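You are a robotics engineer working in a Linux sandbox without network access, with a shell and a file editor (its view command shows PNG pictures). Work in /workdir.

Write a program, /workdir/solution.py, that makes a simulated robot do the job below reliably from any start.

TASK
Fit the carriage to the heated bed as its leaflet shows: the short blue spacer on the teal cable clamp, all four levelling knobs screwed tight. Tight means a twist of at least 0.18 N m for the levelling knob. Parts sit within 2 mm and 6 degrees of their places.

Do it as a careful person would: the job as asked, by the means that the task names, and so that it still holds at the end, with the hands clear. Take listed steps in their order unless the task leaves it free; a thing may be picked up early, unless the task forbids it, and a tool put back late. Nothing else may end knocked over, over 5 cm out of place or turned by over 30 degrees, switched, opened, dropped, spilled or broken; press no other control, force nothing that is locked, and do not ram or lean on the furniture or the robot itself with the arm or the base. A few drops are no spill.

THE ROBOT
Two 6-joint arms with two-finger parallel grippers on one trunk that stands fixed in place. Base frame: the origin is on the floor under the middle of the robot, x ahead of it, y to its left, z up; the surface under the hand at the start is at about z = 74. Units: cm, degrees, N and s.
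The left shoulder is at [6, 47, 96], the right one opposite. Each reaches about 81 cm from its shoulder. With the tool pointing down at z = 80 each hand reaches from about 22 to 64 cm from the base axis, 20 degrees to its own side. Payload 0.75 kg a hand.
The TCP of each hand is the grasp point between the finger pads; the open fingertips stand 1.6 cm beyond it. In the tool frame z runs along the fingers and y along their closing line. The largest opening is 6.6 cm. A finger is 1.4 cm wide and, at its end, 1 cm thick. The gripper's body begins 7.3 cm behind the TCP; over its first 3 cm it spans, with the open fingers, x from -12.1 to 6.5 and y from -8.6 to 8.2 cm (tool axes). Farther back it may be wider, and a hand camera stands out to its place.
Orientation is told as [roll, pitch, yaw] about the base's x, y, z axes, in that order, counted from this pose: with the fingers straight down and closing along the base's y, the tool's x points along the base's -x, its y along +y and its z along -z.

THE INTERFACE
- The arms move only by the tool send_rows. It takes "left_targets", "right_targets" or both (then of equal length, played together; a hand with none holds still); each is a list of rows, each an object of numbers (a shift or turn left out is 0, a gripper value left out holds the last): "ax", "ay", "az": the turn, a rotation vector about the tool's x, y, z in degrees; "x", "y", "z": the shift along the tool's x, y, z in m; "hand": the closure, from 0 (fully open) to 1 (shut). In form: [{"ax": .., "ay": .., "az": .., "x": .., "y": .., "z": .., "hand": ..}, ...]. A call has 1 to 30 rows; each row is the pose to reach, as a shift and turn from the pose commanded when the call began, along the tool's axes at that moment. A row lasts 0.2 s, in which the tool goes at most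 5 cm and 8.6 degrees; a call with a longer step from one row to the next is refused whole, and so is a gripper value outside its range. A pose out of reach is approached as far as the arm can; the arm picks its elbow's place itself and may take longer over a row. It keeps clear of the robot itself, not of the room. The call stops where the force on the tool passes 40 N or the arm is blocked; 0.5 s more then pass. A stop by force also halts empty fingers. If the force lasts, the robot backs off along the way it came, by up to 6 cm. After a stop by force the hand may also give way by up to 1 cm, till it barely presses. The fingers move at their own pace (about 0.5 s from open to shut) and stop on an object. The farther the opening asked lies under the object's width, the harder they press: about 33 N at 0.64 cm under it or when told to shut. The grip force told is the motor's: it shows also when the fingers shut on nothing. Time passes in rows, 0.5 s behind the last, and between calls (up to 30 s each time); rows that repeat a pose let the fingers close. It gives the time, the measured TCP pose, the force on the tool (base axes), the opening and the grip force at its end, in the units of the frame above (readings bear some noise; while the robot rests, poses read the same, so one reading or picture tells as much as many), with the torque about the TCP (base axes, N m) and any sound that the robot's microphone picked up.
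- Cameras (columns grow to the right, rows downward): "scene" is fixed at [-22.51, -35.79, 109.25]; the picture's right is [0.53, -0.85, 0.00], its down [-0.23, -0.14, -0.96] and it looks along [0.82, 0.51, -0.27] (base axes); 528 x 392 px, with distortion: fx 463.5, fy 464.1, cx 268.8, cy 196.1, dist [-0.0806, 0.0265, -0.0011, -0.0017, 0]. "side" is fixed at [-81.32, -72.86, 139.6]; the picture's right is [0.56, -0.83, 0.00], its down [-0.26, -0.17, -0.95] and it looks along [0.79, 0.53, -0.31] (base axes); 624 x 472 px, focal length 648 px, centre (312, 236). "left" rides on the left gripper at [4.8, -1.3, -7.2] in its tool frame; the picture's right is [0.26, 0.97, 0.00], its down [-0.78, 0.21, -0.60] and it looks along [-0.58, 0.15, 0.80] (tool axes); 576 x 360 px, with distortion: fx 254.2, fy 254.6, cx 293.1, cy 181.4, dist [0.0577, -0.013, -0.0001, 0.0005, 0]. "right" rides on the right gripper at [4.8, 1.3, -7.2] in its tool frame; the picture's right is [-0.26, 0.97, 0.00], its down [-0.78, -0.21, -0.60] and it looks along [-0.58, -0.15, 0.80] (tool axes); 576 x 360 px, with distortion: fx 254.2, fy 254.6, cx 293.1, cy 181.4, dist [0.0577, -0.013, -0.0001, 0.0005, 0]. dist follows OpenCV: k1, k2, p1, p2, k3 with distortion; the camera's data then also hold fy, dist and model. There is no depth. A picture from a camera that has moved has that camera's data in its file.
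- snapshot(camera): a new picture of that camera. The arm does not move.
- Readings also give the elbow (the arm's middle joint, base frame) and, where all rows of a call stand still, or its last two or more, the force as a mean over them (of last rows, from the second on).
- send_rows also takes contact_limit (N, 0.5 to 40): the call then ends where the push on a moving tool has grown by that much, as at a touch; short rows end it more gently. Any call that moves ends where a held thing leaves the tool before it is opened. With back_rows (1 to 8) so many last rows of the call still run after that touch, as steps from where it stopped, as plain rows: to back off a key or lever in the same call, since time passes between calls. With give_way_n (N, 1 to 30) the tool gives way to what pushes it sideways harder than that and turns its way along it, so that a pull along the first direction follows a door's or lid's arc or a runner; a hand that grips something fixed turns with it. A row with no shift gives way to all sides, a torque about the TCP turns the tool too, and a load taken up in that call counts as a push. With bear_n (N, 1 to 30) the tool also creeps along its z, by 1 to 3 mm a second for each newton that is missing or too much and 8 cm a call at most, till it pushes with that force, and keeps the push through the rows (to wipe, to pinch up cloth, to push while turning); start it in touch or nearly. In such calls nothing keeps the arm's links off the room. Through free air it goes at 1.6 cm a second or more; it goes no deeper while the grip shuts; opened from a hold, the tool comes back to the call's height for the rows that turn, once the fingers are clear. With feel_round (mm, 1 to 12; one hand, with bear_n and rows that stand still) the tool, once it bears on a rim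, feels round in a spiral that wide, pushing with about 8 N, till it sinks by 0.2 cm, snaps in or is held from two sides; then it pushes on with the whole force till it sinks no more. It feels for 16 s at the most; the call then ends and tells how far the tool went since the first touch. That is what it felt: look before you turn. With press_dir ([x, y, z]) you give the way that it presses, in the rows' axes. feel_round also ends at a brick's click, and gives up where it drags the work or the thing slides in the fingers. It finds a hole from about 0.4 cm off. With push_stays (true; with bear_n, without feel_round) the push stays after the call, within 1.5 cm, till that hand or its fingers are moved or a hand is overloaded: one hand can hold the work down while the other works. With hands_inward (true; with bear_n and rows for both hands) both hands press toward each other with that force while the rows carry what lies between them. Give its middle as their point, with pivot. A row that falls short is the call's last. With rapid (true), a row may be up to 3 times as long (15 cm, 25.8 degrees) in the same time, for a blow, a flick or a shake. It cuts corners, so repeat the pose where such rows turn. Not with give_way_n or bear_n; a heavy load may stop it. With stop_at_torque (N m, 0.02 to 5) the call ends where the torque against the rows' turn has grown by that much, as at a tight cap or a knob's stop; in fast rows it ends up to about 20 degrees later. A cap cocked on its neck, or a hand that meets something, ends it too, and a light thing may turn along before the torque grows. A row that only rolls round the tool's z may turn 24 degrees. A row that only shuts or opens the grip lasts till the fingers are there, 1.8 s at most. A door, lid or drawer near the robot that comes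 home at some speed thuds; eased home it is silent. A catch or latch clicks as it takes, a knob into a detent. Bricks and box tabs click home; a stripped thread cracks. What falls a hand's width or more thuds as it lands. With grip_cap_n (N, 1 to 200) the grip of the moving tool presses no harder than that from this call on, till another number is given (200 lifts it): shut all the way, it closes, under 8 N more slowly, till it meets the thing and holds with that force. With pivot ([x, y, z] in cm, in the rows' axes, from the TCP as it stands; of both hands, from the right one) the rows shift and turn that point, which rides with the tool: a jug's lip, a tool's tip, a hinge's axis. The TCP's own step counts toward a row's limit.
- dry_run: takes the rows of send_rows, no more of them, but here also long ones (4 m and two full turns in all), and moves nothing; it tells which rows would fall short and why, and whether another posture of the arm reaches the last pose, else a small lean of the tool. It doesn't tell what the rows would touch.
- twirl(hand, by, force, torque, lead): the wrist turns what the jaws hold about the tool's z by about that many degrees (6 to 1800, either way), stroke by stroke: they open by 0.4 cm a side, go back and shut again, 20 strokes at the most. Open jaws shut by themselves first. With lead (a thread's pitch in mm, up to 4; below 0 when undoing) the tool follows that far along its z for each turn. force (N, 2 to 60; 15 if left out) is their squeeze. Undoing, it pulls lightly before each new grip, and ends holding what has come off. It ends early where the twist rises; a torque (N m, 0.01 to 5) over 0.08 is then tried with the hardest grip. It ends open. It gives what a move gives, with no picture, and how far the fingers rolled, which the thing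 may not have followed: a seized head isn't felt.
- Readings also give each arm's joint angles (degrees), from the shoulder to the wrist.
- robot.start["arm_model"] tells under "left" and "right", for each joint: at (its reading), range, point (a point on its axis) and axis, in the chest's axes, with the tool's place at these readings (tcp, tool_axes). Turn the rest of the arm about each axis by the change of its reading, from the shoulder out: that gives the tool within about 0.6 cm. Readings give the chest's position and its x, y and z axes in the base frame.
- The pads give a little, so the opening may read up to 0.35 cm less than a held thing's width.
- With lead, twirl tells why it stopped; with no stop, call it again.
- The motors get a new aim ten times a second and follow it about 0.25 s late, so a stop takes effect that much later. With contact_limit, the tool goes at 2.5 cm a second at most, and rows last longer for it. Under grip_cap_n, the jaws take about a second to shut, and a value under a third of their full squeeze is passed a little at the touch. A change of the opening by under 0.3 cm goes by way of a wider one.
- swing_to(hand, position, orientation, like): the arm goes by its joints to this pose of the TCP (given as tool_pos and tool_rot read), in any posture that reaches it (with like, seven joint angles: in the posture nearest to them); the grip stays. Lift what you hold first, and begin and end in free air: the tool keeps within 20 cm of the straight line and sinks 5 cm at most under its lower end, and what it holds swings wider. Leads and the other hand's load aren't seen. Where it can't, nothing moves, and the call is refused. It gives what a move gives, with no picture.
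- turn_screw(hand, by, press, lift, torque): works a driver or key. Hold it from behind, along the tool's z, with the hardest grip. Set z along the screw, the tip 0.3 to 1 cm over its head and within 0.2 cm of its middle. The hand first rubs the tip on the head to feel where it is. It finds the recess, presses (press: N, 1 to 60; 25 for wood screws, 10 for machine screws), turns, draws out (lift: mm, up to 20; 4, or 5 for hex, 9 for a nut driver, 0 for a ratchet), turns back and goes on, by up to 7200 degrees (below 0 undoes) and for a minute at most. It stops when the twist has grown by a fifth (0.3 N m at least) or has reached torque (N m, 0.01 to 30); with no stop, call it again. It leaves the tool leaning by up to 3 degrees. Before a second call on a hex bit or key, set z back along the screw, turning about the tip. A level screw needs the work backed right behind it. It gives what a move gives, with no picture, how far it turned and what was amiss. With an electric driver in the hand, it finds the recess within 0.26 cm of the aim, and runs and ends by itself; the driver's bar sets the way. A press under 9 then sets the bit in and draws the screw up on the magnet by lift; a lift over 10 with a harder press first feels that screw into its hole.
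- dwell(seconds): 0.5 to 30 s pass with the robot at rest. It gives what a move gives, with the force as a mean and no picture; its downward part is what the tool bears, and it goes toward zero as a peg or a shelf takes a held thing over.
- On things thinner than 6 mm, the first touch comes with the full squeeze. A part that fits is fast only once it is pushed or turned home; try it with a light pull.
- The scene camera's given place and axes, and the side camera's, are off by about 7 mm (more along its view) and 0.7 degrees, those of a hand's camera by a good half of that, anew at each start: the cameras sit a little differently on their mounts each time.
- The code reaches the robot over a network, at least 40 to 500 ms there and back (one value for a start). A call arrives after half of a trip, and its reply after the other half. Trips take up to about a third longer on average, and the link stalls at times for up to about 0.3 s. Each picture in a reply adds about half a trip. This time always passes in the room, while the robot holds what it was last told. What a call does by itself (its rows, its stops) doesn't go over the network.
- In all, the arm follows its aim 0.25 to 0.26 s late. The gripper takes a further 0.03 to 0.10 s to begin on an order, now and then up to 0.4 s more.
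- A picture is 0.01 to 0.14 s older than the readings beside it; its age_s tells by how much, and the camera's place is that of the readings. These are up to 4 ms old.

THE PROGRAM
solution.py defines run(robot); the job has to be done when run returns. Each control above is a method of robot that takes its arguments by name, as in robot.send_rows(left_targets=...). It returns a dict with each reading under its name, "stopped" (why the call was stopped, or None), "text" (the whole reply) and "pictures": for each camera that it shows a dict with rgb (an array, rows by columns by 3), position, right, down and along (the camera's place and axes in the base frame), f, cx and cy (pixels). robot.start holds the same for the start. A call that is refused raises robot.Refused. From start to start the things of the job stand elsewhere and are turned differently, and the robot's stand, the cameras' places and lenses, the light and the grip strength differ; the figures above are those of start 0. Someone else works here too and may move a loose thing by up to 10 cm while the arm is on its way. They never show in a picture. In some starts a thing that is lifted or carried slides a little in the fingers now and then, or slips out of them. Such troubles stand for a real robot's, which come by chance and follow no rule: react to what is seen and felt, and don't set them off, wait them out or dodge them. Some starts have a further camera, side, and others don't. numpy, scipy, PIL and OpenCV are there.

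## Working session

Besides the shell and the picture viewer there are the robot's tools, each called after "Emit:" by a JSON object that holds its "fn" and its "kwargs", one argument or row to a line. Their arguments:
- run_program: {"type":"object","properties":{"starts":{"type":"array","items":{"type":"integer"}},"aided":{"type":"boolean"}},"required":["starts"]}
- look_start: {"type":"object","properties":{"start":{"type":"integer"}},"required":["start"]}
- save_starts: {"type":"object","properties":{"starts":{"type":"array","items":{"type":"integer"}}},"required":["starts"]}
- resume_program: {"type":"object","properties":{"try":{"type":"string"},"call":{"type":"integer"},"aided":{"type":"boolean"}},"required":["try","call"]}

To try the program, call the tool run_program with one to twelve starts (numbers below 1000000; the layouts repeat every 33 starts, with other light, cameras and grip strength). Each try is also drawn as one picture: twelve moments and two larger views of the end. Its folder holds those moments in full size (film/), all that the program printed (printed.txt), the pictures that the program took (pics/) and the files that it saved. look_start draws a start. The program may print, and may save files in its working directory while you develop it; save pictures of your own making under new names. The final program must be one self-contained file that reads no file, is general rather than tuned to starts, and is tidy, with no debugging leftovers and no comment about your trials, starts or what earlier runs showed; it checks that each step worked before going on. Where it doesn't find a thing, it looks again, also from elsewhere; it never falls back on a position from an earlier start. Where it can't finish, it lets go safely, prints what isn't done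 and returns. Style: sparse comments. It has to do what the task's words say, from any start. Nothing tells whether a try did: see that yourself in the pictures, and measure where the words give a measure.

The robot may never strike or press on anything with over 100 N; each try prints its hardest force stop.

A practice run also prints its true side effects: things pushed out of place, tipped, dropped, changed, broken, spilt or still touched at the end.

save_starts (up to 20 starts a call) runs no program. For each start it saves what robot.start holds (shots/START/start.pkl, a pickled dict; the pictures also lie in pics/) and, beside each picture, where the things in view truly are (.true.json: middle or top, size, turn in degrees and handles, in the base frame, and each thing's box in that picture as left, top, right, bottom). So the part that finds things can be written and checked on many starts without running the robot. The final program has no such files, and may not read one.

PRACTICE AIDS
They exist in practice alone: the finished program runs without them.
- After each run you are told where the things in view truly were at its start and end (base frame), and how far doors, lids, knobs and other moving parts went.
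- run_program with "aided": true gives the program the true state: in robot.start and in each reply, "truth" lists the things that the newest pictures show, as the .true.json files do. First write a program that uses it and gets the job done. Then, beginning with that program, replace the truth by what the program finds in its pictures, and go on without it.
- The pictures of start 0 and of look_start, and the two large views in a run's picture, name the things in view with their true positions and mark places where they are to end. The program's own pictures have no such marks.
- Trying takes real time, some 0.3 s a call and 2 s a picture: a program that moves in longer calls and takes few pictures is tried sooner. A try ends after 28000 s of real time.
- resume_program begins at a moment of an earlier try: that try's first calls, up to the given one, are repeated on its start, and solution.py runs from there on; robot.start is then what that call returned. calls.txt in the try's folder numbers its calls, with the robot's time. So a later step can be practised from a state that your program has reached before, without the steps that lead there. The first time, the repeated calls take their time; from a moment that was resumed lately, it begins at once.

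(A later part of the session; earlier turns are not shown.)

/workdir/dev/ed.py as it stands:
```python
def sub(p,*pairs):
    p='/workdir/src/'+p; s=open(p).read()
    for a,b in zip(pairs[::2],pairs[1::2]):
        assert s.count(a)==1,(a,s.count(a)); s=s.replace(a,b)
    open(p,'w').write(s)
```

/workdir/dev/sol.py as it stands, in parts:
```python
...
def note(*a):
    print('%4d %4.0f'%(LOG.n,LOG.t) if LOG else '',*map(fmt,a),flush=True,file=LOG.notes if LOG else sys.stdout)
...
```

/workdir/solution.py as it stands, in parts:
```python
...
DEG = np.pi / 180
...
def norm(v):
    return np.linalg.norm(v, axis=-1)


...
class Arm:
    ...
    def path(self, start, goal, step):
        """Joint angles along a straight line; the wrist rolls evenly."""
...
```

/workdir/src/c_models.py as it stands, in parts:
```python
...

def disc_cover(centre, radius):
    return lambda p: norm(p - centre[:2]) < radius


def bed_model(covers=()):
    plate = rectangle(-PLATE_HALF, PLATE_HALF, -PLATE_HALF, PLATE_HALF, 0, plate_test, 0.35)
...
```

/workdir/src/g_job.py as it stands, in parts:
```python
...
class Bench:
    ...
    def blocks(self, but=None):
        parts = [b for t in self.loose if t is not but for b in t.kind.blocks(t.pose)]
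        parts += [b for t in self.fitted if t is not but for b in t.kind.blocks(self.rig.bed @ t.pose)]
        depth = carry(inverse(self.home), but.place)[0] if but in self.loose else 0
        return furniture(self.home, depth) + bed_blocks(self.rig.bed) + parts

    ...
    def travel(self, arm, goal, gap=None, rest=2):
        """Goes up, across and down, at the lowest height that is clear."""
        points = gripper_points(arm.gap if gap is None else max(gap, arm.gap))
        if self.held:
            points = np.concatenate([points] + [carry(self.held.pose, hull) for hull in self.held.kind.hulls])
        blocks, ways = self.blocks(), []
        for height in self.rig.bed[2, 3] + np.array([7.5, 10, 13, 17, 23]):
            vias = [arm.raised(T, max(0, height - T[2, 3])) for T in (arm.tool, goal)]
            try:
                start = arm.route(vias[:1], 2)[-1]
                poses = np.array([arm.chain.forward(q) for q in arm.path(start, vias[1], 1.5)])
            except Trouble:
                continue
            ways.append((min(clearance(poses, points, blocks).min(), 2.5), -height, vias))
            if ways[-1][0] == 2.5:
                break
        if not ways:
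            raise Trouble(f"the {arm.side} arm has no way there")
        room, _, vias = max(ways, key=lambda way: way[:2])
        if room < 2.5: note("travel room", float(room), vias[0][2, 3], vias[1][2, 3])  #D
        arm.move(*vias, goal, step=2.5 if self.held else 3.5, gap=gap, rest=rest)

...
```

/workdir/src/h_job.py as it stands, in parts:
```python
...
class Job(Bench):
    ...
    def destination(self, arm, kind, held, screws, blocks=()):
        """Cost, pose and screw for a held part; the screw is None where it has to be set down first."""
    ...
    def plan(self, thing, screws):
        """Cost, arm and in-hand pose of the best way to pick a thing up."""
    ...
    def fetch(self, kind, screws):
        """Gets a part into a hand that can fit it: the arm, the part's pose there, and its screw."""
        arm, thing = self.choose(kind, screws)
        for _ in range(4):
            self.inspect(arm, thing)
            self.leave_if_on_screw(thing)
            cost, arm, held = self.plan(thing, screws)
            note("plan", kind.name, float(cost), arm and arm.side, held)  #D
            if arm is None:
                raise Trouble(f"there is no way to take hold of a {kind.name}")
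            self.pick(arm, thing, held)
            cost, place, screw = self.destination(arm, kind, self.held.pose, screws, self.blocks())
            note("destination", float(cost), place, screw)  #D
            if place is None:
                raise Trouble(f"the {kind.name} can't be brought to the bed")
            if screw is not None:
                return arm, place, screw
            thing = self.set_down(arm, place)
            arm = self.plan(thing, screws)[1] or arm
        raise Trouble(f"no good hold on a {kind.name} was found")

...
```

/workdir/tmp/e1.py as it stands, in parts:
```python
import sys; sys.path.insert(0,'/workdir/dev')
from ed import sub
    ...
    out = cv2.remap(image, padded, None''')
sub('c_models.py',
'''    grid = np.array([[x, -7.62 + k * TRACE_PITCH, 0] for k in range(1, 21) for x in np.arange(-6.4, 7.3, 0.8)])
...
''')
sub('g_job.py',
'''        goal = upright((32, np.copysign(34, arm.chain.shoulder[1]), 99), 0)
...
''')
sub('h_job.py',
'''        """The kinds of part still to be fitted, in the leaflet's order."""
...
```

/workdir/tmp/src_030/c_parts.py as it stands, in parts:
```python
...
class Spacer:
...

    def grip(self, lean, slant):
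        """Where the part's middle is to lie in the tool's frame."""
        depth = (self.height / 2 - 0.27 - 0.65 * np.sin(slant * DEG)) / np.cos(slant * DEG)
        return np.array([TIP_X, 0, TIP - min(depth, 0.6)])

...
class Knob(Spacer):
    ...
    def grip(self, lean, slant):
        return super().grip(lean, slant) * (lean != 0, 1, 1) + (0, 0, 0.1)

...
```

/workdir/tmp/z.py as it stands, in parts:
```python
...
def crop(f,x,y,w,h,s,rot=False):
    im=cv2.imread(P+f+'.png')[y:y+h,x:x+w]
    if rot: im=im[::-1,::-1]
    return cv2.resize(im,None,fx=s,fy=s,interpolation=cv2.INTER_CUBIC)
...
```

```bash
cd /workdir; cat > tmp/e2.py <<'EOF'
import sys; sys.path.insert(0,'/workdir/dev')
from ed import sub
sub('c_models.py','''def disc_cover(centre, radius):
    return lambda p: norm(p - centre[:2]) < radius


''','')
sub('c_parts.py',
'''    def grip(self, lean, slant):
        """Where the part's middle is to lie in the tool's frame."""
        depth = (self.height / 2 - 0.27 - 0.65 * np.sin(slant * DEG)) / np.cos(slant * DEG)
''','''    def grip(self, lean, tilt):
        """Where the part's middle is to lie in the frame of a tool that is `tilt` off the vertical."""
        depth = (self.height / 2 - 0.27 - 0.65 * np.sin(tilt * DEG)) / np.cos(tilt * DEG)
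''',
'''    def grip(self, lean, slant):
        return super().grip(lean, slant) * (lean != 0, 1, 1) + (0, 0, 0.1)
''','''    def grip(self, lean, tilt):
        return super().grip(lean, tilt) * (lean != 0, 1, 1) + (0, 0, 0.1)
''')
sub('g_job.py',
'''        room, _, vias = max(ways, key=lambda way: way[:2])
        if room < 2.5: note("travel room", float(room), vias[0][2, 3], vias[1][2, 3])  #D
''','''        vias = max(ways, key=lambda way: way[:2])[2]
        if max(w[0] for w in ways) < 2.5: note("travel room", float(max(w[0] for w in ways)), vias[0][2, 3], vias[1][2, 3])  #D
''')
sub('h_job.py',
'''            cost, arm, held = self.plan(thing, screws)
            note("plan", kind.name, float(cost),''','''            _, arm, held = self.plan(thing, screws)
            note("plan", kind.name, float(_),''',
'''            cost, place, screw = self.destination(arm, kind, self.held.pose, screws, self.blocks())
            note("destination", float(cost),''','''            _, place, screw = self.destination(arm, kind, self.held.pose, screws, self.blocks())
            note("destination", float(_),''')
EOF
python3 tmp/e2.py && python3 dev/build.py --final && python3 tmp/unused.py; cp solution.py tmp/final_031.py
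```

```text
1971 lines
never read: [('run', 1958), ('__init__', 124), ('_', 419)]
undefined: []
side_test 573 {'outside'}
measure 365 {'reach'}
grip 463 {'lean'}
```

Emit:
{"fn": "run_program", "kwargs": {
  "starts": [212,213,214,215,216,217,218,219,220,221,222,223]
}}

```text
start 212: the program ran to its end; ended at 1651 s after 677 calls; force stops 0; side effects: none; picture: runs/031_start212/film.png
truly, at the start (base frame, cm): tall spacer middle [47.7, 35.5, 75.7], turned -57.0 degrees; tall spacer middle [36.6, 17.0, 75.7], turned -56.0 degrees; tall spacer middle [53.6, 37.0, 75.7], turned 172.0 degrees; short spacer middle [52.1, 17.4, 75.4], turned 12.0 degrees; bed carriage middle [46.8, -15.1, 76.9], turned 89.0 degrees; levelling knob middle [58.6, 24.0, 75.5], turned 12.0 degrees; levelling knob middle [38.1, 33.0, 75.5], turned 113.0 degrees; levelling knob middle [63.8, 34.9, 75.5], turned 91.0 degrees; levelling knob middle [32.3, 26.3, 75.3], turned -54.0 degrees; heated bed middle [46.9, 5.5, 76.5], turned -90.0 degrees; heated bed kit board middle [49.0, 5.5, 74.9], turned -90.0 degrees
truly, at the end (base frame, cm): tall spacer middle [40.6, -1.6, 76.2], turned 140.0 degrees; tall spacer middle [41.0, 12.9, 76.2], turned 116.0 degrees; tall spacer middle [52.6, -1.9, 76.2], turned 168.0 degrees; short spacer middle [53.1, 12.5, 76.5], turned 103.0 degrees; bed carriage middle [46.9, 5.5, 78.2], turned 88.0 degrees; levelling knob middle [40.6, -1.5, 78.2], turned 141.0 degrees; levelling knob middle [53.0, 12.5, 78.2], turned -138.0 degrees; levelling knob middle [52.6, -1.9, 78.2], turned 14.0 degrees; levelling knob middle [41.1, 12.9, 78.2], turned -15.0 degrees; heated bed middle [47.2, 5.5, 76.5], turned -92.0 degrees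; heated bed kit board middle [49.2, 5.4, 74.9], turned -90.0 degrees
Trying again: the tall spacer is no longer there.
The carriage is fitted and all four knobs are tight.

start 213: the program ran to its end; ended at 1438 s after 680 calls; force stops 0; side effects: none; picture: runs/031_start213/film.png
truly, at the start (base frame, cm): tall spacer middle [29.2, 0.6, 75.7], turned -18.0 degrees; tall spacer middle [32.1, 33.0, 75.7], turned -176.0 degrees; tall spacer middle [28.2, 11.3, 75.7], turned 7.0 degrees; short spacer middle [39.2, 23.9, 75.4], turned -50.0 degrees; bed carriage middle [43.6, -25.3, 76.3], turned 179.0 degrees; levelling knob middle [59.9, 3.5, 75.5], turned -105.0 degrees; levelling knob middle [33.1, 39.2, 75.5], turned 134.0 degrees; levelling knob middle [58.5, 10.3, 75.5], turned 25.0 degrees; levelling knob middle [53.8, 31.6, 75.5], turned -155.0 degrees; heated bed middle [41.9, 5.5, 76.5], turned -90.0 degrees; heated bed kit board middle [44.0, 5.5, 74.9], turned -90.0 degrees
truly, at the end (base frame, cm): tall spacer middle [36.0, 12.8, 76.2], turned 85.0 degrees; tall spacer middle [47.4, -2.0, 76.2], turned -151.0 degrees; tall spacer middle [35.5, -1.5, 76.2], turned -84.0 degrees; short spacer middle [47.9, 12.4, 76.5], turned 101.0 degrees; bed carriage middle [41.7, 5.5, 78.2], turned 88.0 degrees; levelling knob middle [47.5, -2.0, 78.2], turned -138.0 degrees; levelling knob middle [35.9, 12.8, 78.2], turned -79.0 degrees; levelling knob middle [35.5, -1.6, 78.2], turned -111.0 degrees; levelling knob middle [47.9, 12.4, 78.2], turned -51.0 degrees; heated bed middle [42.1, 5.4, 76.5], turned -92.0 degrees; heated bed kit board middle [44.1, 5.4, 74.9], turned -90.0 degrees
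The carriage is fitted and all four knobs are tight.

start 214: the program ran to its end; ended at 1366 s after 639 calls; force stops 0; side effects: none; picture: runs/031_start214/film.png
truly, at the start (base frame, cm): tall spacer middle [36.2, 30.0, 75.7], turned 7.0 degrees; tall spacer middle [52.4, 13.5, 75.7], turned 115.0 degrees; tall spacer middle [45.0, 17.6, 75.7], turned -156.0 degrees; short spacer middle [49.0, 20.5, 75.4], turned -174.0 degrees; bed carriage middle [49.4, -19.5, 76.9], turned 100.0 degrees; levelling knob middle [28.9, -5.0, 75.5], turned 6.0 degrees; levelling knob middle [52.3, 33.2, 75.5], turned 4.0 degrees; levelling knob middle [55.8, 23.0, 75.5], turned 166.0 degrees; levelling knob middle [28.9, 22.9, 75.5], turned 128.0 degrees; heated bed middle [41.9, 0.5, 76.5], turned -90.0 degrees; heated bed kit board middle [44.0, 0.5, 74.9], turned -90.0 degrees; heated bed leaflet middle [78.1, 7.1, 87.3], turned -82.0 degrees
truly, at the end (base frame, cm): tall spacer middle [48.3, -7.2, 76.2], turned -44.0 degrees; tall spacer middle [36.4, 7.2, 76.2], turned -85.0 degrees; tall spacer middle [36.3, -7.1, 76.2], turned 143.0 degrees; bed carriage middle [42.4, 0.0, 78.2], turned 89.0 degrees; levelling knob middle [36.3, -7.1, 78.2], turned 152.0 degrees; levelling knob middle [48.3, -7.2, 78.2], turned 92.0 degrees; levelling knob middle [48.4, 7.2, 78.2], turned -96.0 degrees; levelling knob middle [36.4, 7.3, 78.2], turned -94.0 degrees; heated bed middle [42.8, 0.0, 76.5], turned -90.0 degrees; heated bed kit board middle [44.1, 0.5, 74.9], turned -90.0 degrees
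Trying again: the tall spacer is no longer there.
The carriage is fitted and all four knobs are tight.

start 215: the program ran to its end; ended at 1476 s after 683 calls; force stops 0; side effects: none; picture: runs/031_start215/film.png
truly, at the start (base frame, cm): tall spacer middle [29.7, 11.3, 75.7], turned -51.0 degrees; tall spacer middle [45.9, 21.1, 75.7], turned -49.0 degrees; tall spacer middle [59.4, -8.8, 75.7], turned 173.0 degrees; short spacer middle [58.0, 4.9, 75.4], turned 36.0 degrees; bed carriage middle [48.7, -22.2, 76.9], turned -132.0 degrees; levelling knob middle [27.1, -2.5, 74.9], turned 50.0 degrees; levelling knob middle [56.5, 29.5, 75.5], turned 89.0 degrees; levelling knob middle [38.0, 13.7, 75.5], turned -22.0 degrees; levelling knob middle [48.3, 29.7, 75.5], turned 104.0 degrees; heated bed middle [41.9, 0.5, 76.5], turned -90.0 degrees; heated bed kit board middle [44.0, 0.5, 74.9], turned -90.0 degrees; heated bed leaflet middle [76.9, 5.5, 87.3], turned -83.0 degrees
truly, at the end (base frame, cm): tall spacer middle [36.0, 6.9, 76.2], turned 143.0 degrees; tall spacer middle [36.3, -7.5, 76.2], turned 172.0 degrees; tall spacer middle [48.3, -7.3, 76.2], turned -166.0 degrees; short spacer middle [48.0, 7.1, 76.5], turned 111.0 degrees; bed carriage middle [42.1, -0.2, 78.2], turned 91.0 degrees; levelling knob middle [36.3, -7.5, 78.2], turned -41.0 degrees; levelling knob middle [48.3, -7.3, 78.2], turned 98.0 degrees; levelling knob middle [36.0, 6.9, 78.2], turned 121.0 degrees; levelling knob middle [48.0, 7.1, 78.2], turned -137.0 degrees; heated bed middle [42.6, -0.2, 76.5], turned -89.0 degrees; heated bed kit board middle [44.2, 0.5, 74.9], turned -90.0 degrees
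The carriage is fitted and all four knobs are tight.

start 216: the program ran to its end; ended at 1546 s after 707 calls; force stops 0; side effects: none; picture: runs/031_start216/film.png
truly, at the start (base frame, cm): tall spacer middle [52.5, 29.7, 75.7], turned -167.0 degrees; tall spacer middle [66.2, 27.1, 74.9], turned -129.0 degrees; tall spacer middle [30.9, 24.3, 74.9], turned 71.0 degrees; short spacer middle [40.6, 21.4, 75.4], turned -66.0 degrees; bed carriage middle [45.8, -29.5, 76.4], turned 32.0 degrees; levelling knob middle [34.9, 16.8, 75.5], turned 27.0 degrees; levelling knob middle [47.2, 31.1, 75.5], turned 177.0 degrees; levelling knob middle [46.8, 19.8, 75.5], turned 39.0 degrees; levelling knob middle [60.4, 5.7, 75.5], turned -126.0 degrees; heated bed middle [46.9, 0.5, 76.5], turned -90.0 degrees; heated bed kit board middle [49.0, 0.5, 74.9], turned -90.0 degrees
truly, at the end (base frame, cm): tall spacer middle [40.8, -6.7, 76.2], turned -78.0 degrees; tall spacer middle [52.9, -6.7, 76.2], turned 89.0 degrees; tall spacer middle [40.9, 7.8, 76.2], turned 153.0 degrees; short spacer middle [52.9, 7.7, 76.5], turned -138.0 degrees; bed carriage middle [46.9, 0.5, 78.2], turned -91.0 degrees; levelling knob middle [40.9, 7.7, 78.2], turned -179.0 degrees; levelling knob middle [40.8, -6.7, 78.2], turned -99.0 degrees; levelling knob middle [52.9, 7.6, 78.2], turned 143.0 degrees; levelling knob middle [52.8, -6.8, 78.2], turned 2.0 degrees; heated bed middle [47.3, 0.5, 76.5], turned -90.0 degrees
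Trying again: the tall spacer is no longer there.
The carriage is fitted and all four knobs are tight.

start 217: the program ran to its end; ended at 1594 s after 747 calls; force stops 0; side effects: none; picture: runs/031_start217/film.png
truly, at the start (base frame, cm): tall spacer middle [56.0, -10.1, 75.7], turned -55.0 degrees; tall spacer middle [42.5, 29.3, 75.7], turned -107.0 degrees; tall spacer middle [45.7, 19.9, 75.7], turned -87.0 degrees; short spacer middle [54.0, 19.6, 75.4], turned 20.0 degrees; bed carriage middle [51.0, -27.4, 76.6], turned 35.0 degrees; levelling knob middle [56.8, 10.5, 75.5], turned 11.0 degrees; levelling knob middle [39.1, 23.5, 75.5], turned -84.0 degrees; levelling knob middle [30.8, 33.0, 75.5], turned -135.0 degrees; levelling knob middle [56.0, 31.6, 75.5], turned 113.0 degrees; heated bed middle [41.9, 0.5, 76.5], turned -90.0 degrees; heated bed kit board middle [44.0, 0.5, 74.9], turned -90.0 degrees
truly, at the end (base frame, cm): tall spacer middle [48.0, -7.1, 76.2], turned -88.0 degrees; tall spacer middle [36.1, -7.3, 76.2], turned 116.0 degrees; tall spacer middle [35.9, 7.2, 76.2], turned 105.0 degrees; short spacer middle [47.8, 7.3, 76.5], turned 121.0 degrees; bed carriage middle [41.9, -0.1, 78.2], turned -89.0 degrees; levelling knob middle [36.1, -7.3, 78.2], turned -141.0 degrees; levelling knob middle [35.8, 7.1, 78.2], turned 58.0 degrees; levelling knob middle [47.8, 7.3, 78.2], turned -38.0 degrees; levelling knob middle [48.1, -7.1, 78.2], turned 123.0 degrees; heated bed middle [42.3, 0.0, 76.5], turned -89.0 degrees; heated bed kit board middle [44.2, 0.5, 74.9], turned -90.0 degrees
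Trying again: the tall spacer is no longer there.
Trying again: the tall spacer is no longer there.
The carriage is fitted and all four knobs are tight.

start 218: the program ran to its end; ended at 1466 s after 678 calls; force stops 0; side effects: none; picture: runs/031_start218/film.png
truly, at the start (base frame, cm): tall spacer middle [62.0, 14.8, 74.9], turned -59.0 degrees; tall spacer middle [50.5, 19.9, 75.7], turned -54.0 degrees; tall spacer middle [45.5, 26.2, 75.7], turned 30.0 degrees; short spacer middle [51.5, 28.3, 75.4], turned -18.0 degrees; bed carriage middle [38.2, -22.3, 76.9], turned -132.0 degrees; levelling knob middle [56.0, 1.9, 75.5], turned 172.0 degrees; levelling knob middle [30.4, 29.4, 75.5], turned 109.0 degrees; levelling knob middle [60.8, 8.6, 75.2], turned 107.0 degrees; levelling knob middle [60.6, 24.9, 75.3], turned -74.0 degrees; heated bed middle [41.9, 0.5, 76.5], turned -90.0 degrees; heated bed kit board middle [44.0, 0.5, 74.9], turned -90.0 degrees
truly, at the end (base frame, cm): tall spacer middle [48.3, -7.0, 76.2], turned -108.0 degrees; tall spacer middle [36.3, 7.4, 76.2], turned 141.0 degrees; tall spacer middle [36.3, -7.1, 76.2], turned -109.0 degrees; short spacer middle [48.2, 7.4, 76.5], turned -94.0 degrees; bed carriage middle [42.2, 0.2, 78.2], turned 90.0 degrees; levelling knob middle [36.3, -7.0, 78.2], turned -56.0 degrees; levelling knob middle [36.3, 7.4, 78.2], turned -113.0 degrees; levelling knob middle [48.3, -7.0, 78.2], turned -121.0 degrees; levelling knob middle [48.3, 7.4, 78.2], turned -27.0 degrees; heated bed middle [42.7, 0.2, 76.5], turned -90.0 degrees; heated bed kit board middle [44.2, 0.5, 74.9], turned -90.0 degrees
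The carriage is fitted and all four knobs are tight.

start 219: the program ran to its end; ended at 1582 s after 678 calls; force stops 0; side effects: none; picture: runs/031_start219/film.png
truly, at the start (base frame, cm): tall spacer middle [56.7, -5.2, 75.7], turned -166.0 degrees; tall spacer middle [53.2, 18.4, 75.7], turned 38.0 degrees; tall spacer middle [25.8, 8.7, 74.8], turned -83.0 degrees; short spacer middle [33.5, 13.5, 75.4], turned -71.0 degrees; bed carriage middle [50.1, -20.0, 76.9], turned 161.0 degrees; levelling knob middle [47.7, 13.8, 75.5], turned -55.0 degrees; levelling knob middle [54.6, 29.8, 75.5], turned 136.0 degrees; levelling knob middle [44.9, 23.4, 75.5], turned 59.0 degrees; levelling knob middle [30.6, 22.9, 75.5], turned 90.0 degrees; heated bed middle [41.9, 0.5, 76.5], turned -90.0 degrees; heated bed kit board middle [44.0, 0.5, 74.9], turned -90.0 degrees
truly, at the end (base frame, cm): tall spacer middle [48.2, -6.8, 76.2], turned 131.0 degrees; tall spacer middle [36.3, -7.0, 76.2], turned 52.0 degrees; tall spacer middle [36.0, 7.5, 76.2], turned -144.0 degrees; short spacer middle [48.0, 7.6, 76.5], turned -119.0 degrees; bed carriage middle [42.1, 0.3, 78.2], turned 91.0 degrees; levelling knob middle [36.0, 7.4, 78.2], turned 88.0 degrees; levelling knob middle [48.3, -6.8, 78.2], turned 159.0 degrees; levelling knob middle [36.3, -7.0, 78.2], turned 144.0 degrees; levelling knob middle [48.0, 7.6, 78.2], turned -157.0 degrees; heated bed middle [42.5, 0.3, 76.5], turned -89.0 degrees; heated bed kit board middle [44.2, 0.5, 74.9], turned -90.0 degrees
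The carriage is fitted and all four knobs are tight.

start 220: the program ran to its end; ended at 1428 s after 681 calls; force stops 0; side effects: none; picture: runs/031_start220/film.png
truly, at the start (base frame, cm): tall spacer middle [55.2, 13.9, 75.7], turned -171.0 degrees; tall spacer middle [54.6, 24.4, 75.7], turned 101.0 degrees; tall spacer middle [29.6, 33.8, 75.7], turned -160.0 degrees; short spacer middle [26.5, 19.7, 74.6], turned -103.0 degrees; bed carriage middle [50.9, -21.9, 76.5], turned -77.0 degrees; levelling knob middle [27.3, 1.1, 75.2], turned 101.0 degrees; levelling knob middle [28.6, 13.5, 75.5], turned 90.0 degrees; levelling knob middle [57.8, -2.1, 75.5], turned 169.0 degrees; levelling knob middle [42.8, 35.3, 75.5], turned -23.0 degrees; heated bed middle [41.9, 5.5, 76.5], turned -90.0 degrees; heated bed kit board middle [44.0, 5.5, 74.9], turned -90.0 degrees
truly, at the end (base frame, cm): tall spacer middle [36.1, -1.1, 76.2], turned 114.0 degrees; tall spacer middle [36.3, 13.3, 76.2], turned -57.0 degrees; tall spacer middle [48.1, -1.2, 76.2], turned -91.0 degrees; short spacer middle [48.2, 13.1, 76.5], turned -75.0 degrees; bed carriage middle [42.2, 6.0, 78.2], turned -91.0 degrees; levelling knob middle [48.3, 13.1, 78.2], turned -26.0 degrees; levelling knob middle [36.3, 13.3, 78.2], turned 132.0 degrees; levelling knob middle [48.1, -1.3, 78.2], turned -164.0 degrees; levelling knob middle [36.1, -1.1, 78.2], turned 131.0 degrees; heated bed middle [42.6, 6.0, 76.5], turned -91.0 degrees; heated bed kit board middle [44.1, 5.4, 74.9], turned -90.0 degrees
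The carriage is fitted and all four knobs are tight.

start 221: the program ran to its end; ended at 1526 s after 665 calls; force stops 0; side effects: none; picture: runs/031_start221/film.png
truly, at the start (base frame, cm): tall spacer middle [53.4, 28.8, 75.7], turned -23.0 degrees; tall spacer middle [53.4, 32.4, 75.7], turned 133.0 degrees; tall spacer middle [48.1, 26.9, 75.7], turned 176.0 degrees; short spacer middle [30.2, 12.2, 75.4], turned -38.0 degrees; bed carriage middle [39.5, -30.4, 76.3], turned -61.0 degrees; levelling knob middle [56.1, 21.5, 75.5], turned 28.0 degrees; levelling knob middle [31.6, 19.1, 75.5], turned -69.0 degrees; levelling knob middle [59.3, 9.5, 75.5], turned -12.0 degrees; levelling knob middle [48.3, 32.6, 75.5], turned -173.0 degrees; heated bed middle [41.9, 0.5, 76.5], turned -90.0 degrees; heated bed kit board middle [44.0, 0.5, 74.9], turned -90.0 degrees; heated bed leaflet middle [73.4, -0.2, 87.3], turned -91.0 degrees
truly, at the end (base frame, cm): tall spacer middle [36.6, -7.2, 76.2], turned -163.0 degrees; tall spacer middle [48.6, -7.1, 76.2], turned 43.0 degrees; tall spacer middle [36.4, 7.2, 76.2], turned 22.0 degrees; short spacer middle [48.3, 7.4, 76.5], turned 60.0 degrees; bed carriage middle [42.5, 0.1, 78.2], turned 91.0 degrees; levelling knob middle [48.3, 7.4, 78.2], turned 145.0 degrees; levelling knob middle [36.3, 7.2, 78.2], turned 68.0 degrees; levelling knob middle [48.6, -7.0, 78.2], turned -166.0 degrees; levelling knob middle [36.6, -7.2, 78.2], turned -68.0 degrees; heated bed middle [42.8, 0.1, 76.5], turned -89.0 degrees; heated bed kit board middle [44.2, 0.5, 74.9], turned -90.0 degrees
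Trying again: the short spacer is no longer there.
The carriage is fitted and all four knobs are tight.

start 222: the program ran to its end; ended at 1531 s after 674 calls; force stops 0; side effects: none; picture: runs/031_start222/film.png
truly, at the start (base frame, cm): tall spacer middle [52.6, 27.3, 75.7], turned 38.0 degrees; tall spacer middle [61.5, 33.3, 74.9], turned -162.0 degrees; tall spacer middle [56.3, 22.8, 75.7], turned 76.0 degrees; short spacer middle [59.1, 13.4, 75.4], turned -68.0 degrees; bed carriage middle [43.5, -21.5, 76.2], turned -102.0 degrees; levelling knob middle [43.9, 42.4, 75.5], turned -171.0 degrees; levelling knob middle [31.6, 38.7, 75.5], turned -32.0 degrees; levelling knob middle [54.6, 36.0, 75.5], turned 88.0 degrees; levelling knob middle [54.8, 13.2, 75.5], turned -178.0 degrees; heated bed middle [41.9, 10.5, 76.5], turned -90.0 degrees; heated bed kit board middle [44.0, 10.5, 74.9], turned -90.0 degrees; heated bed leaflet middle [75.8, 15.1, 87.3], turned -89.0 degrees
truly, at the end (base frame, cm): tall spacer middle [35.6, 3.2, 76.2], turned 11.0 degrees; tall spacer middle [47.6, 3.4, 76.2], turned 139.0 degrees; tall spacer middle [35.4, 17.6, 76.2], turned 53.0 degrees; short spacer middle [47.3, 17.7, 76.5], turned -23.0 degrees; bed carriage middle [41.5, 10.5, 78.2], turned 91.0 degrees; levelling knob middle [35.6, 3.2, 78.2], turned -28.0 degrees; levelling knob middle [47.4, 17.8, 78.2], turned 66.0 degrees; levelling knob middle [35.4, 17.6, 78.2], turned -113.0 degrees; levelling knob middle [47.6, 3.4, 78.2], turned 34.0 degrees; heated bed middle [41.9, 10.5, 76.5], turned -89.0 degrees; heated bed kit board middle [44.2, 10.3, 74.9], turned -90.0 degrees
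Trying again: the tall spacer is no longer there.
The carriage is fitted and all four knobs are tight.

start 223: the program ran to its end; ended at 1728 s after 723 calls; force stops 1, the hardest at 40 N; side effects: none; picture: runs/031_start223/film.png
truly, at the start (base frame, cm): tall spacer middle [38.2, 14.5, 75.7], turned -139.0 degrees; tall spacer middle [57.3, 12.6, 75.7], turned -72.0 degrees; tall spacer middle [44.7, 26.8, 75.7], turned -25.0 degrees; short spacer middle [43.7, 33.7, 75.4], turned 70.0 degrees; bed carriage middle [38.5, -22.2, 76.9], turned -112.0 degrees; levelling knob middle [27.3, 17.8, 75.2], turned 129.0 degrees; levelling knob middle [35.3, 23.6, 75.5], turned 59.0 degrees; levelling knob middle [53.6, 32.8, 75.5], turned -57.0 degrees; levelling knob middle [56.5, 1.5, 75.5], turned -26.0 degrees; heated bed middle [41.9, 0.5, 76.5], turned -90.0 degrees; heated bed kit board middle [44.0, 0.5, 74.9], turned -90.0 degrees
truly, at the end (base frame, cm): tall spacer middle [37.2, 7.3, 76.2], turned 51.0 degrees; tall spacer middle [37.3, -7.1, 76.2], turned -121.0 degrees; tall spacer middle [49.2, -7.0, 76.2], turned 50.0 degrees; short spacer middle [49.2, 7.4, 76.5], turned -5.0 degrees; bed carriage middle [43.2, 0.1, 78.2], turned 90.0 degrees; levelling knob middle [37.2, 7.4, 78.2], turned 27.0 degrees; levelling knob middle [49.2, 7.4, 78.2], turned 158.0 degrees; levelling knob middle [37.2, -7.0, 78.2], turned 49.0 degrees; levelling knob middle [49.2, -7.0, 78.2], turned 77.0 degrees; heated bed middle [43.6, 0.2, 76.5], turned -90.0 degrees; heated bed kit board middle [44.2, 0.5, 74.9], turned -90.0 degrees
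Trying again: the levelling knob is no longer there.
The carriage is fitted and all four knobs are tight.
```

```bash
cd /workdir; ls runs/031_start223 | head; ls runs/031_start223/pics | wc -l; head -5 runs/031_start223/calls.txt | cut -c1-300; grep -n -i "stop" runs/031_start223/calls.txt | grep -v -i "stop_at_torque" | cut -c1-300 | head -20; tail -22 runs/031_start223/calls.txt | cut -c1-250
```

```text
calls.txt
film
film.png
pics
printed.txt
solution.py
330
1 0.9 s swing_to
2 2.0 s swing_to
3 5.6 s send_rows
4 8.4 s send_rows
5 8.8 s snapshot
702 1688.0 s send_rows
703 1691.4 s send_rows
704 1691.7 s snapshot
705 1696.4 s send_rows
706 1700.8 s send_rows
707 1702.2 s send_rows
708 1704.4 s send_rows
709 1705.5 s send_rows
710 1706.5 s send_rows
711 1707.5 s send_rows
712 1708.5 s send_rows
713 1709.7 s send_rows
714 1710.7 s send_rows
715 1712.0 s send_rows
716 1713.4 s send_rows
717 1715.2 s send_rows
718 1715.5 s snapshot
719 1717.7 s send_rows
720 1719.7 s send_rows
721 1721.5 s send_rows
722 1726.5 s send_rows
723 1728.1 s send_rows
```

View /workdir/runs/031_start214/film.png

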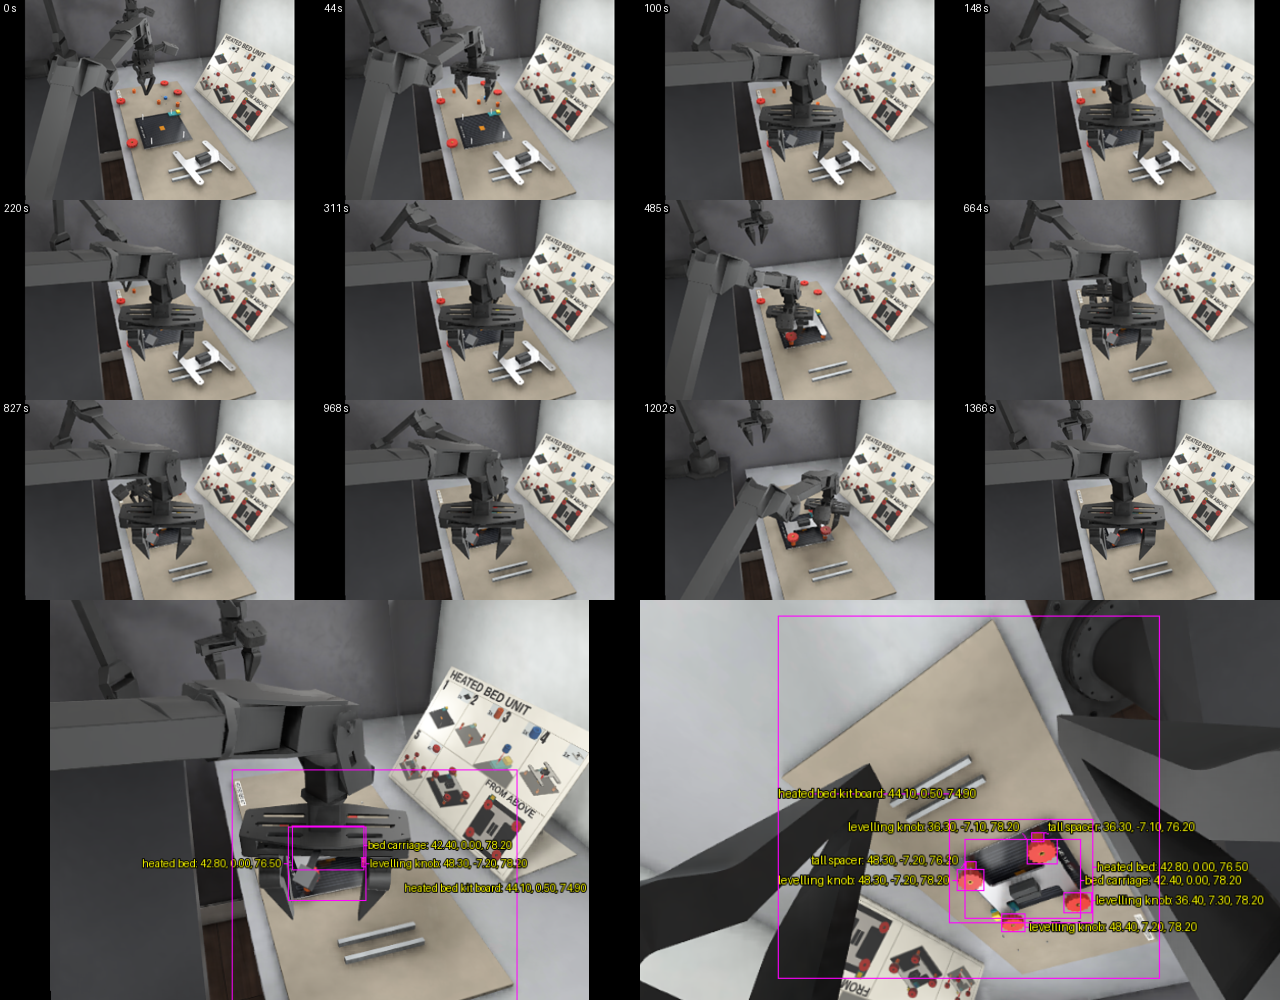

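```bash
cd /workdir; ls tmp | head -100; ls pics | head; ls runs/031_start214/pics | head -8; ls runs/031_start214/film; cat start0/pics/000_scene.true.json 2>/dev/null | head -60
```

```text
a.py
at.py
b.py
ba.py
bed.py
bedfit.pkl
c.py
c2.py
creep.py
e.py
e1.py
e2.py
e3.py
final_031.py
fing.py
fing2.py
fits.png
hz.py
j.py
k1.py
k2.py
k3.py
k4.py
lay.png
lay.py
lay2.py
loc.py
loc2.py
lying.py
m.png
m_scene0.png
m_scene1.png
m_scene2.png
mask.py
mount.py
mount2.py
moved.py
o.png
ortho.py
p
p1.txt
p2.txt
plan.py
plan2.py
plan3.py
planA.txt
planB.txt
plan_all.txt
poses.pkl
regc.py
regr.py
rows.py
shots.png
shots.py
slip.py
sol_022.py
src_022
src_025
src_030
src_old
st.py
t.py
t1.py
t2.py
t3.py
t4.py
t5.py
t6.py
trav.py
unused.py
yaw.py
z.png
z.py
000_left.json
000_left.png
000_right.json
000_right.png
000_scene.json
000_scene.png
000_side.json
000_side.png
00_0s.png
01_44s.png
02_100s.png
03_148s.png
04_220s.png
05_311s.png
06_485s.png
07_664s.png
08_827s.png
09_968s.png
10_1202s.png
11_1366s.png
```

```bash
cd /workdir; python3 - <<'EOF'
from PIL import Image
import glob,os
fs=sorted(glob.glob('runs/031_start214/pics/*.png'))
print(len(fs),[os.path.basename(f) for f in fs[:40]])
im=Image.open('runs/031_start214/film/00_0s.png'); print(im.size)
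sel=fs[4:28]
W=Image.new('RGB',(6*288,4*180))
for i,f in enumerate(sel):
    W.paste(Image.open(f).resize((288,180)),((i%6)*288,(i//6)*180))
W.save('tmp/m.png')
EOF
```

```text
145 ['000_left.png', '000_right.png', '000_scene.png', '000_side.png', '006_left.png', '008_left.png', '011_left.png', '013_left.png', '016_left.png', '018_left.png', '021_left.png', '025_right.png', '027_right.png', '030_right.png', '032_right.png', '035_right.png', '037_right.png', '040_right.png', '042_right.png', '045_right.png', '047_right.png', '051_left.png', '053_left.png', '056_left.png', '059_left.png', '061_left.png', '064_left.png', '068_left.png', '072_left.png', '078_left.png', '080_left.png', '084_left.png', '088_left.png', '094_left.png', '099_left.png', '102_left.png', '104_left.png', '106_left.png', '112_left.png', '114_left.png']
(640, 400)
```

View /workdir/tmp/m.png

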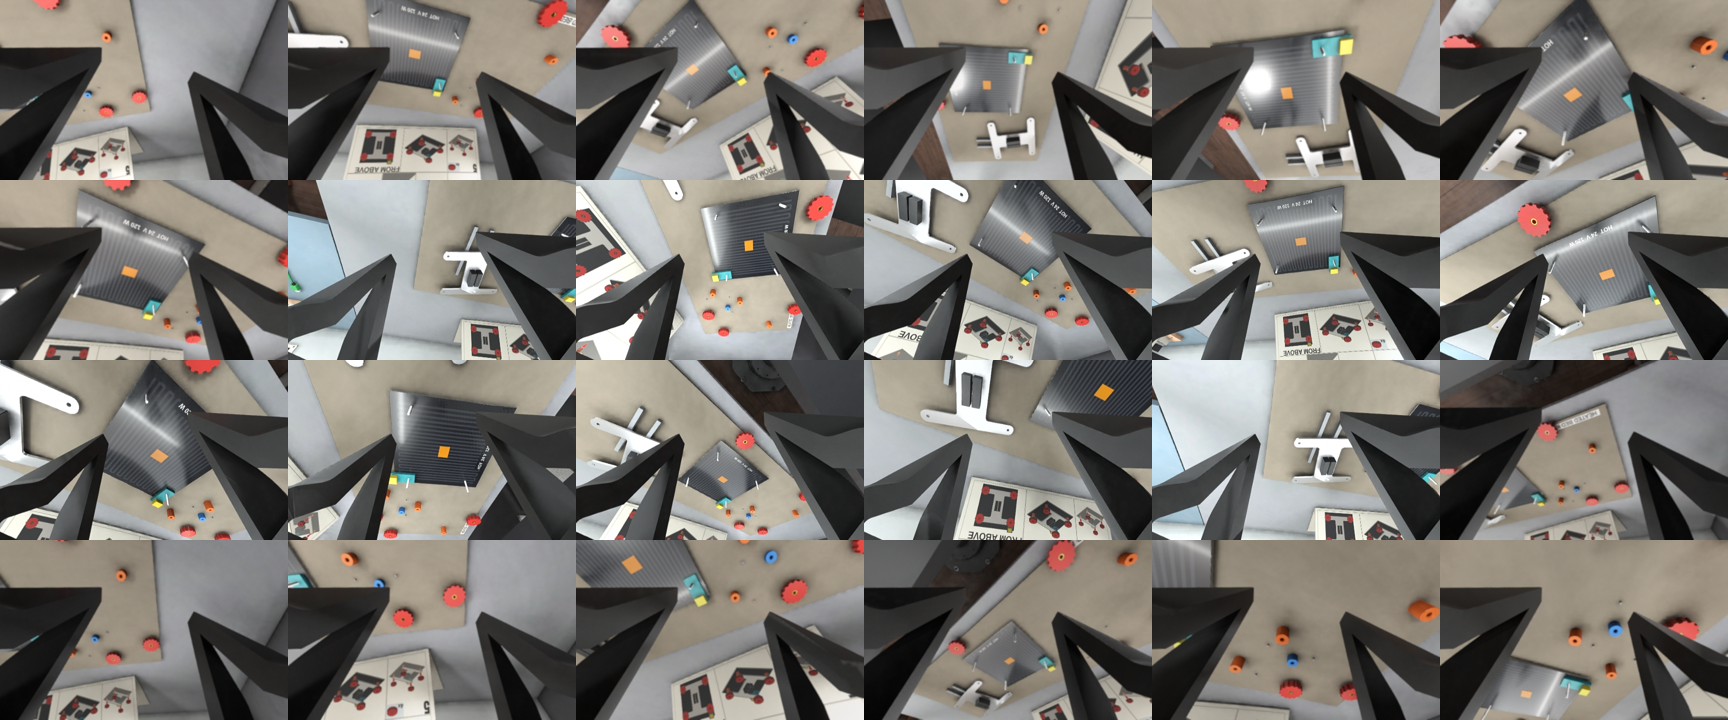

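```bash
cd /workdir; python3 - <<'EOF'
from PIL import Image
import glob,os,numpy as np
d='runs/031_start214/pics/'
fs=sorted(glob.glob(d+'*.png'))
print([os.path.basename(f) for f in fs[40:]])
W=Image.new('RGB',(1500,1000))
W.paste(Image.open(d+'045_right.png').crop((180,220,520,360)).rotate(180).resize((1020,420),Image.LANCZOS),(0,0))
W.paste(Image.open(d+'045_right.png').crop((90,0,300,150)).resize((480,343),Image.LANCZOS),(1020,0))
# pictures with the most blue beside teal
def blue(f):
    a=np.asarray(Image.open(f).convert('RGB')).astype(int); return ((a[...,2]>a[...,0]+70)&(a[...,2]>a[...,1]+35)).sum()
late=[f for f in fs if int(os.path.basename(f)[:3])>200]
best=sorted(late,key=blue)[-3:]+[fs[-1]]
print(best)
for i,f in enumerate(best): W.paste(Image.open(f).resize((464,290)),((i%3)*480,420+(i//3)*290))
W.save('tmp/m.png')
EOF
```

```text
['118_left.png', '121_left.png', '126_left.png', '130_left.png', '132_left.png', '134_left.png', '138_left.png', '142_left.png', '145_left.png', '149_left.png', '153_left.png', '157_left.png', '159_left.png', '161_left.png', '164_left.png', '168_left.png', '170_left.png', '174_left.png', '179_left.png', '183_left.png', '186_left.png', '189_left.png', '191_left.png', '193_left.png', '197_left.png', '201_right.png', '204_right.png', '207_right.png', '212_right.png', '215_right.png', '217_right.png', '219_right.png', '222_right.png', '224_right.png', '229_right.png', '234_right.png', '237_right.png', '240_right.png', '245_right.png', '249_right.png', '251_right.png', '253_right.png', '256_right.png', '262_right.png', '273_right.png', '284_right.png', '295_right.png', '306_right.png', '317_right.png', '329_right.png', '342_right.png', '346_left.png', '350_left.png', '353_left.png', '357_left.png', '361_left.png', '363_left.png', '366_left.png',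 '368_left.png', '374_left.png', '385_left.png', '395_left.png', '406_left.png', '416_left.png', '427_left.png', '439_left.png', '454_left.png', '456_left.png', '459_left.png', '463_left.png', '467_left.png', '471_left.png', '473_left.png', '475_left.png', '477_left.png', '483_left.png', '494_left.png', '504_left.png', '515_left.png', '525_left.png', '536_left.png', '547_left.png', '562_left.png', '564_left.png', '567_left.png', '570_left.png', '574_left.png', '577_left.png', '579_left.png', '587_right.png', '591_right.png', '594_right.png', '598_right.png', '602_right.png', '604_right.png', '606_right.png', '608_right.png', '614_right.png', '625_right.png', '635_right.png', '645_right.png', '656_right.png', '666_right.png', '678_right.png', '693_right.png']
['runs/031_start214/pics/234_right.png', 'runs/031_start214/pics/454_left.png', 'runs/031_start214/pics/201_right.png', 'runs/031_start214/pics/693_right.png']
```

View /workdir/tmp/m.png

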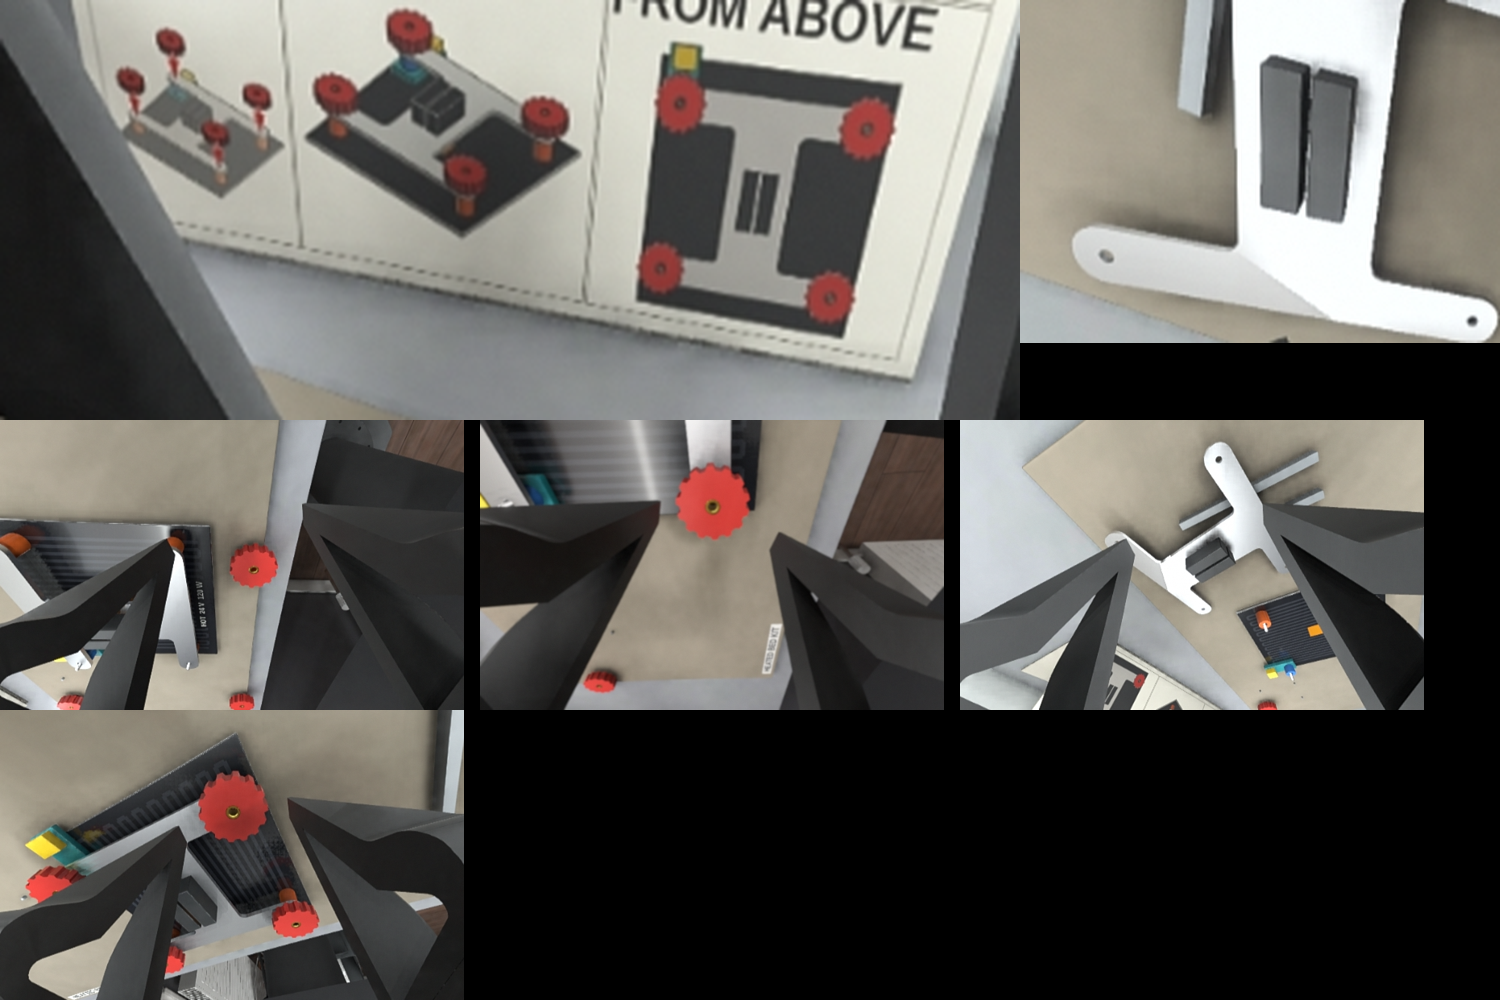

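```bash
cd /workdir; for s in 212 213 214 215 216 217 218 219 220 221 222 223; do echo -n "$s: "; grep swing_to runs/031_start$s/calls.txt | tail -n +3 | tr '\n' ';'; echo; done; n=$(grep swing_to runs/031_start223/calls.txt | tail -1 | cut -d' ' -f1); sed -n "$((n-12)),$((n+8))p" runs/031_start223/calls.txt; ls runs/031_start223/pics/*.png | xargs -n1 basename | tr '\n' ' '
```

```text
212: 155 356.9 s swing_to;270 660.4 s swing_to;386 949.4 s swing_to;490 1204.6 s swing_to;641 1581.4 s swing_to;
213: 98 183.1 s swing_to;127 237.4 s swing_to;268 547.6 s swing_to;373 780.3 s swing_to;496 1053.0 s swing_to;644 1377.4 s swing_to;
214: 86 167.2 s swing_to;190 373.7 s swing_to;279 588.9 s swing_to;383 824.9 s swing_to;487 1050.6 s swing_to;613 1327.0 s swing_to;
215: 145 286.1 s swing_to;310 665.5 s swing_to;415 907.7 s swing_to;522 1143.8 s swing_to;658 1440.5 s swing_to;
216: 298 640.6 s swing_to;415 909.1 s swing_to;540 1190.3 s swing_to;670 1483.2 s swing_to;
217: 287 610.8 s swing_to;393 841.4 s swing_to;534 1156.7 s swing_to;721 1556.5 s swing_to;
218: 264 570.2 s swing_to;389 851.9 s swing_to;519 1140.2 s swing_to;651 1426.3 s swing_to;
219: 144 313.8 s swing_to;282 657.8 s swing_to;386 911.1 s swing_to;516 1220.4 s swing_to;653 1539.4 s swing_to;
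220: 283 587.4 s swing_to;385 819.6 s swing_to;489 1040.4 s swing_to;645 1368.7 s swing_to;
221: 98 205.1 s swing_to;285 646.3 s swing_to;387 881.7 s swing_to;515 1188.3 s swing_to;641 1484.5 s swing_to;
222: 83 161.9 s swing_to;110 238.9 s swing_to;163 347.2 s swing_to;192 407.7 s swing_to;292 658.8 s swing_to;394 902.1 s swing_to;495 1142.5 s swing_to;642 1473.9 s swing_to;
223: 71 172.1 s swing_to;153 349.1 s swing_to;181 411.2 s swing_to;293 700.1 s swing_to;410 976.8 s swing_to;549 1319.6 s swing_to;620 1477.0 s swing_to;698 1682.4 s swing_to;
686 1652.5 s send_rows
687 1659.0 s send_rows
688 1660.2 s send_rows
689 1661.6 s send_rows
690 1663.4 s send_rows
691 1667.0 s send_rows
692 1670.5 s send_rows
693 1670.8 s snapshot
694 1675.4 s send_rows
695 1677.3 s send_rows
696 1679.6 s send_rows
697 1681.4 s send_rows
698 1682.4 s swing_to
699 1683.6 s send_rows
700 1685.0 s send_rows
701 1686.8 s send_rows
702 1688.0 s send_rows
703 1691.4 s send_rows
704 1691.7 s snapshot
705 1696.4 s send_rows
706 1700.8 s send_rows
000_left.png 000_right.png 000_scene.png 000_side.png 006_left.png 009_left.png 011_left.png 014_left.png 017_left.png 019_left.png 022_left.png 026_right.png 029_right.png 031_right.png 034_right.png 037_right.png 039_right.png 042_right.png 045_right.png 047_right.png 050_right.png 054_left.png 056_left.png 059_left.png 061_left.png 064_left.png 067_left.png 071_left.png 075_left.png 080_left.png 085_left.png 087_left.png 090_left.png 094_left.png 098_left.png 101_left.png 104_left.png 108_left.png 113_left.png 116_left.png 119_left.png 121_left.png 125_left.png 129_left.png 132_left.png 136_left.png 140_left.png 144_left.png 146_left.png 148_left.png 151_left.png 155_left.png 158_left.png 162_left.png 167_left.png 171_left.png 174_left.png 177_left.png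 179_left.png 181_left.png 183_left.png 185_left.png 191_left.png 194_right.png 198_right.png 201_right.png 205_right.png 210_right.png 212_right.png 214_right.png 216_right.png 222_right.png 226_left.png 230_left.png 234_left.png 238_left.png 243_left.png 245_left.png 253_left.png 256_left.png 259_left.png 264_left.png 267_left.png 269_left.png 271_left.png 273_left.png 280_left.png 291_left.png 301_left.png 312_left.png 323_left.png 334_left.png 345_left.png 361_left.png 363_left.png 366_left.png 369_left.png 375_left.png 379_left.png 381_left.png 383_left.png 385_left.png 387_left.png 394_left.png 404_left.png 415_left.png 425_left.png 436_left.png 447_left.png 457_left.png 468_left.png 484_left.png 486_left.png 489_left.png 494_left.png 496_left.png 499_left.png 503_left.png 507_left.png 510_left.png 512_left.png 520_right.png 523_right.png 527_right.png 531_right.png 535_right.png 537_right.png 539_right.png 541_right.png 543_right.png 549_right.png 560_right.png 570_right.png 581_right.png 591_right.png 602_right.png 613_right.png 629_right.png 634_left.png 636_left.png 639_left.png 643_left.png 646_left.png 648_left.png 655_right.png 658_right.png 662_right.png 666_right.png 670_right.png 672_right.png 674_right.png 676_right.png 678_right.png 682_right.png 684_right.png 686_right.png 692_right.png 704_right.png 714_right.png 724_right.png 735_right.png 745_right.png 755_right.png 767_right.png 781_right.png 
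```

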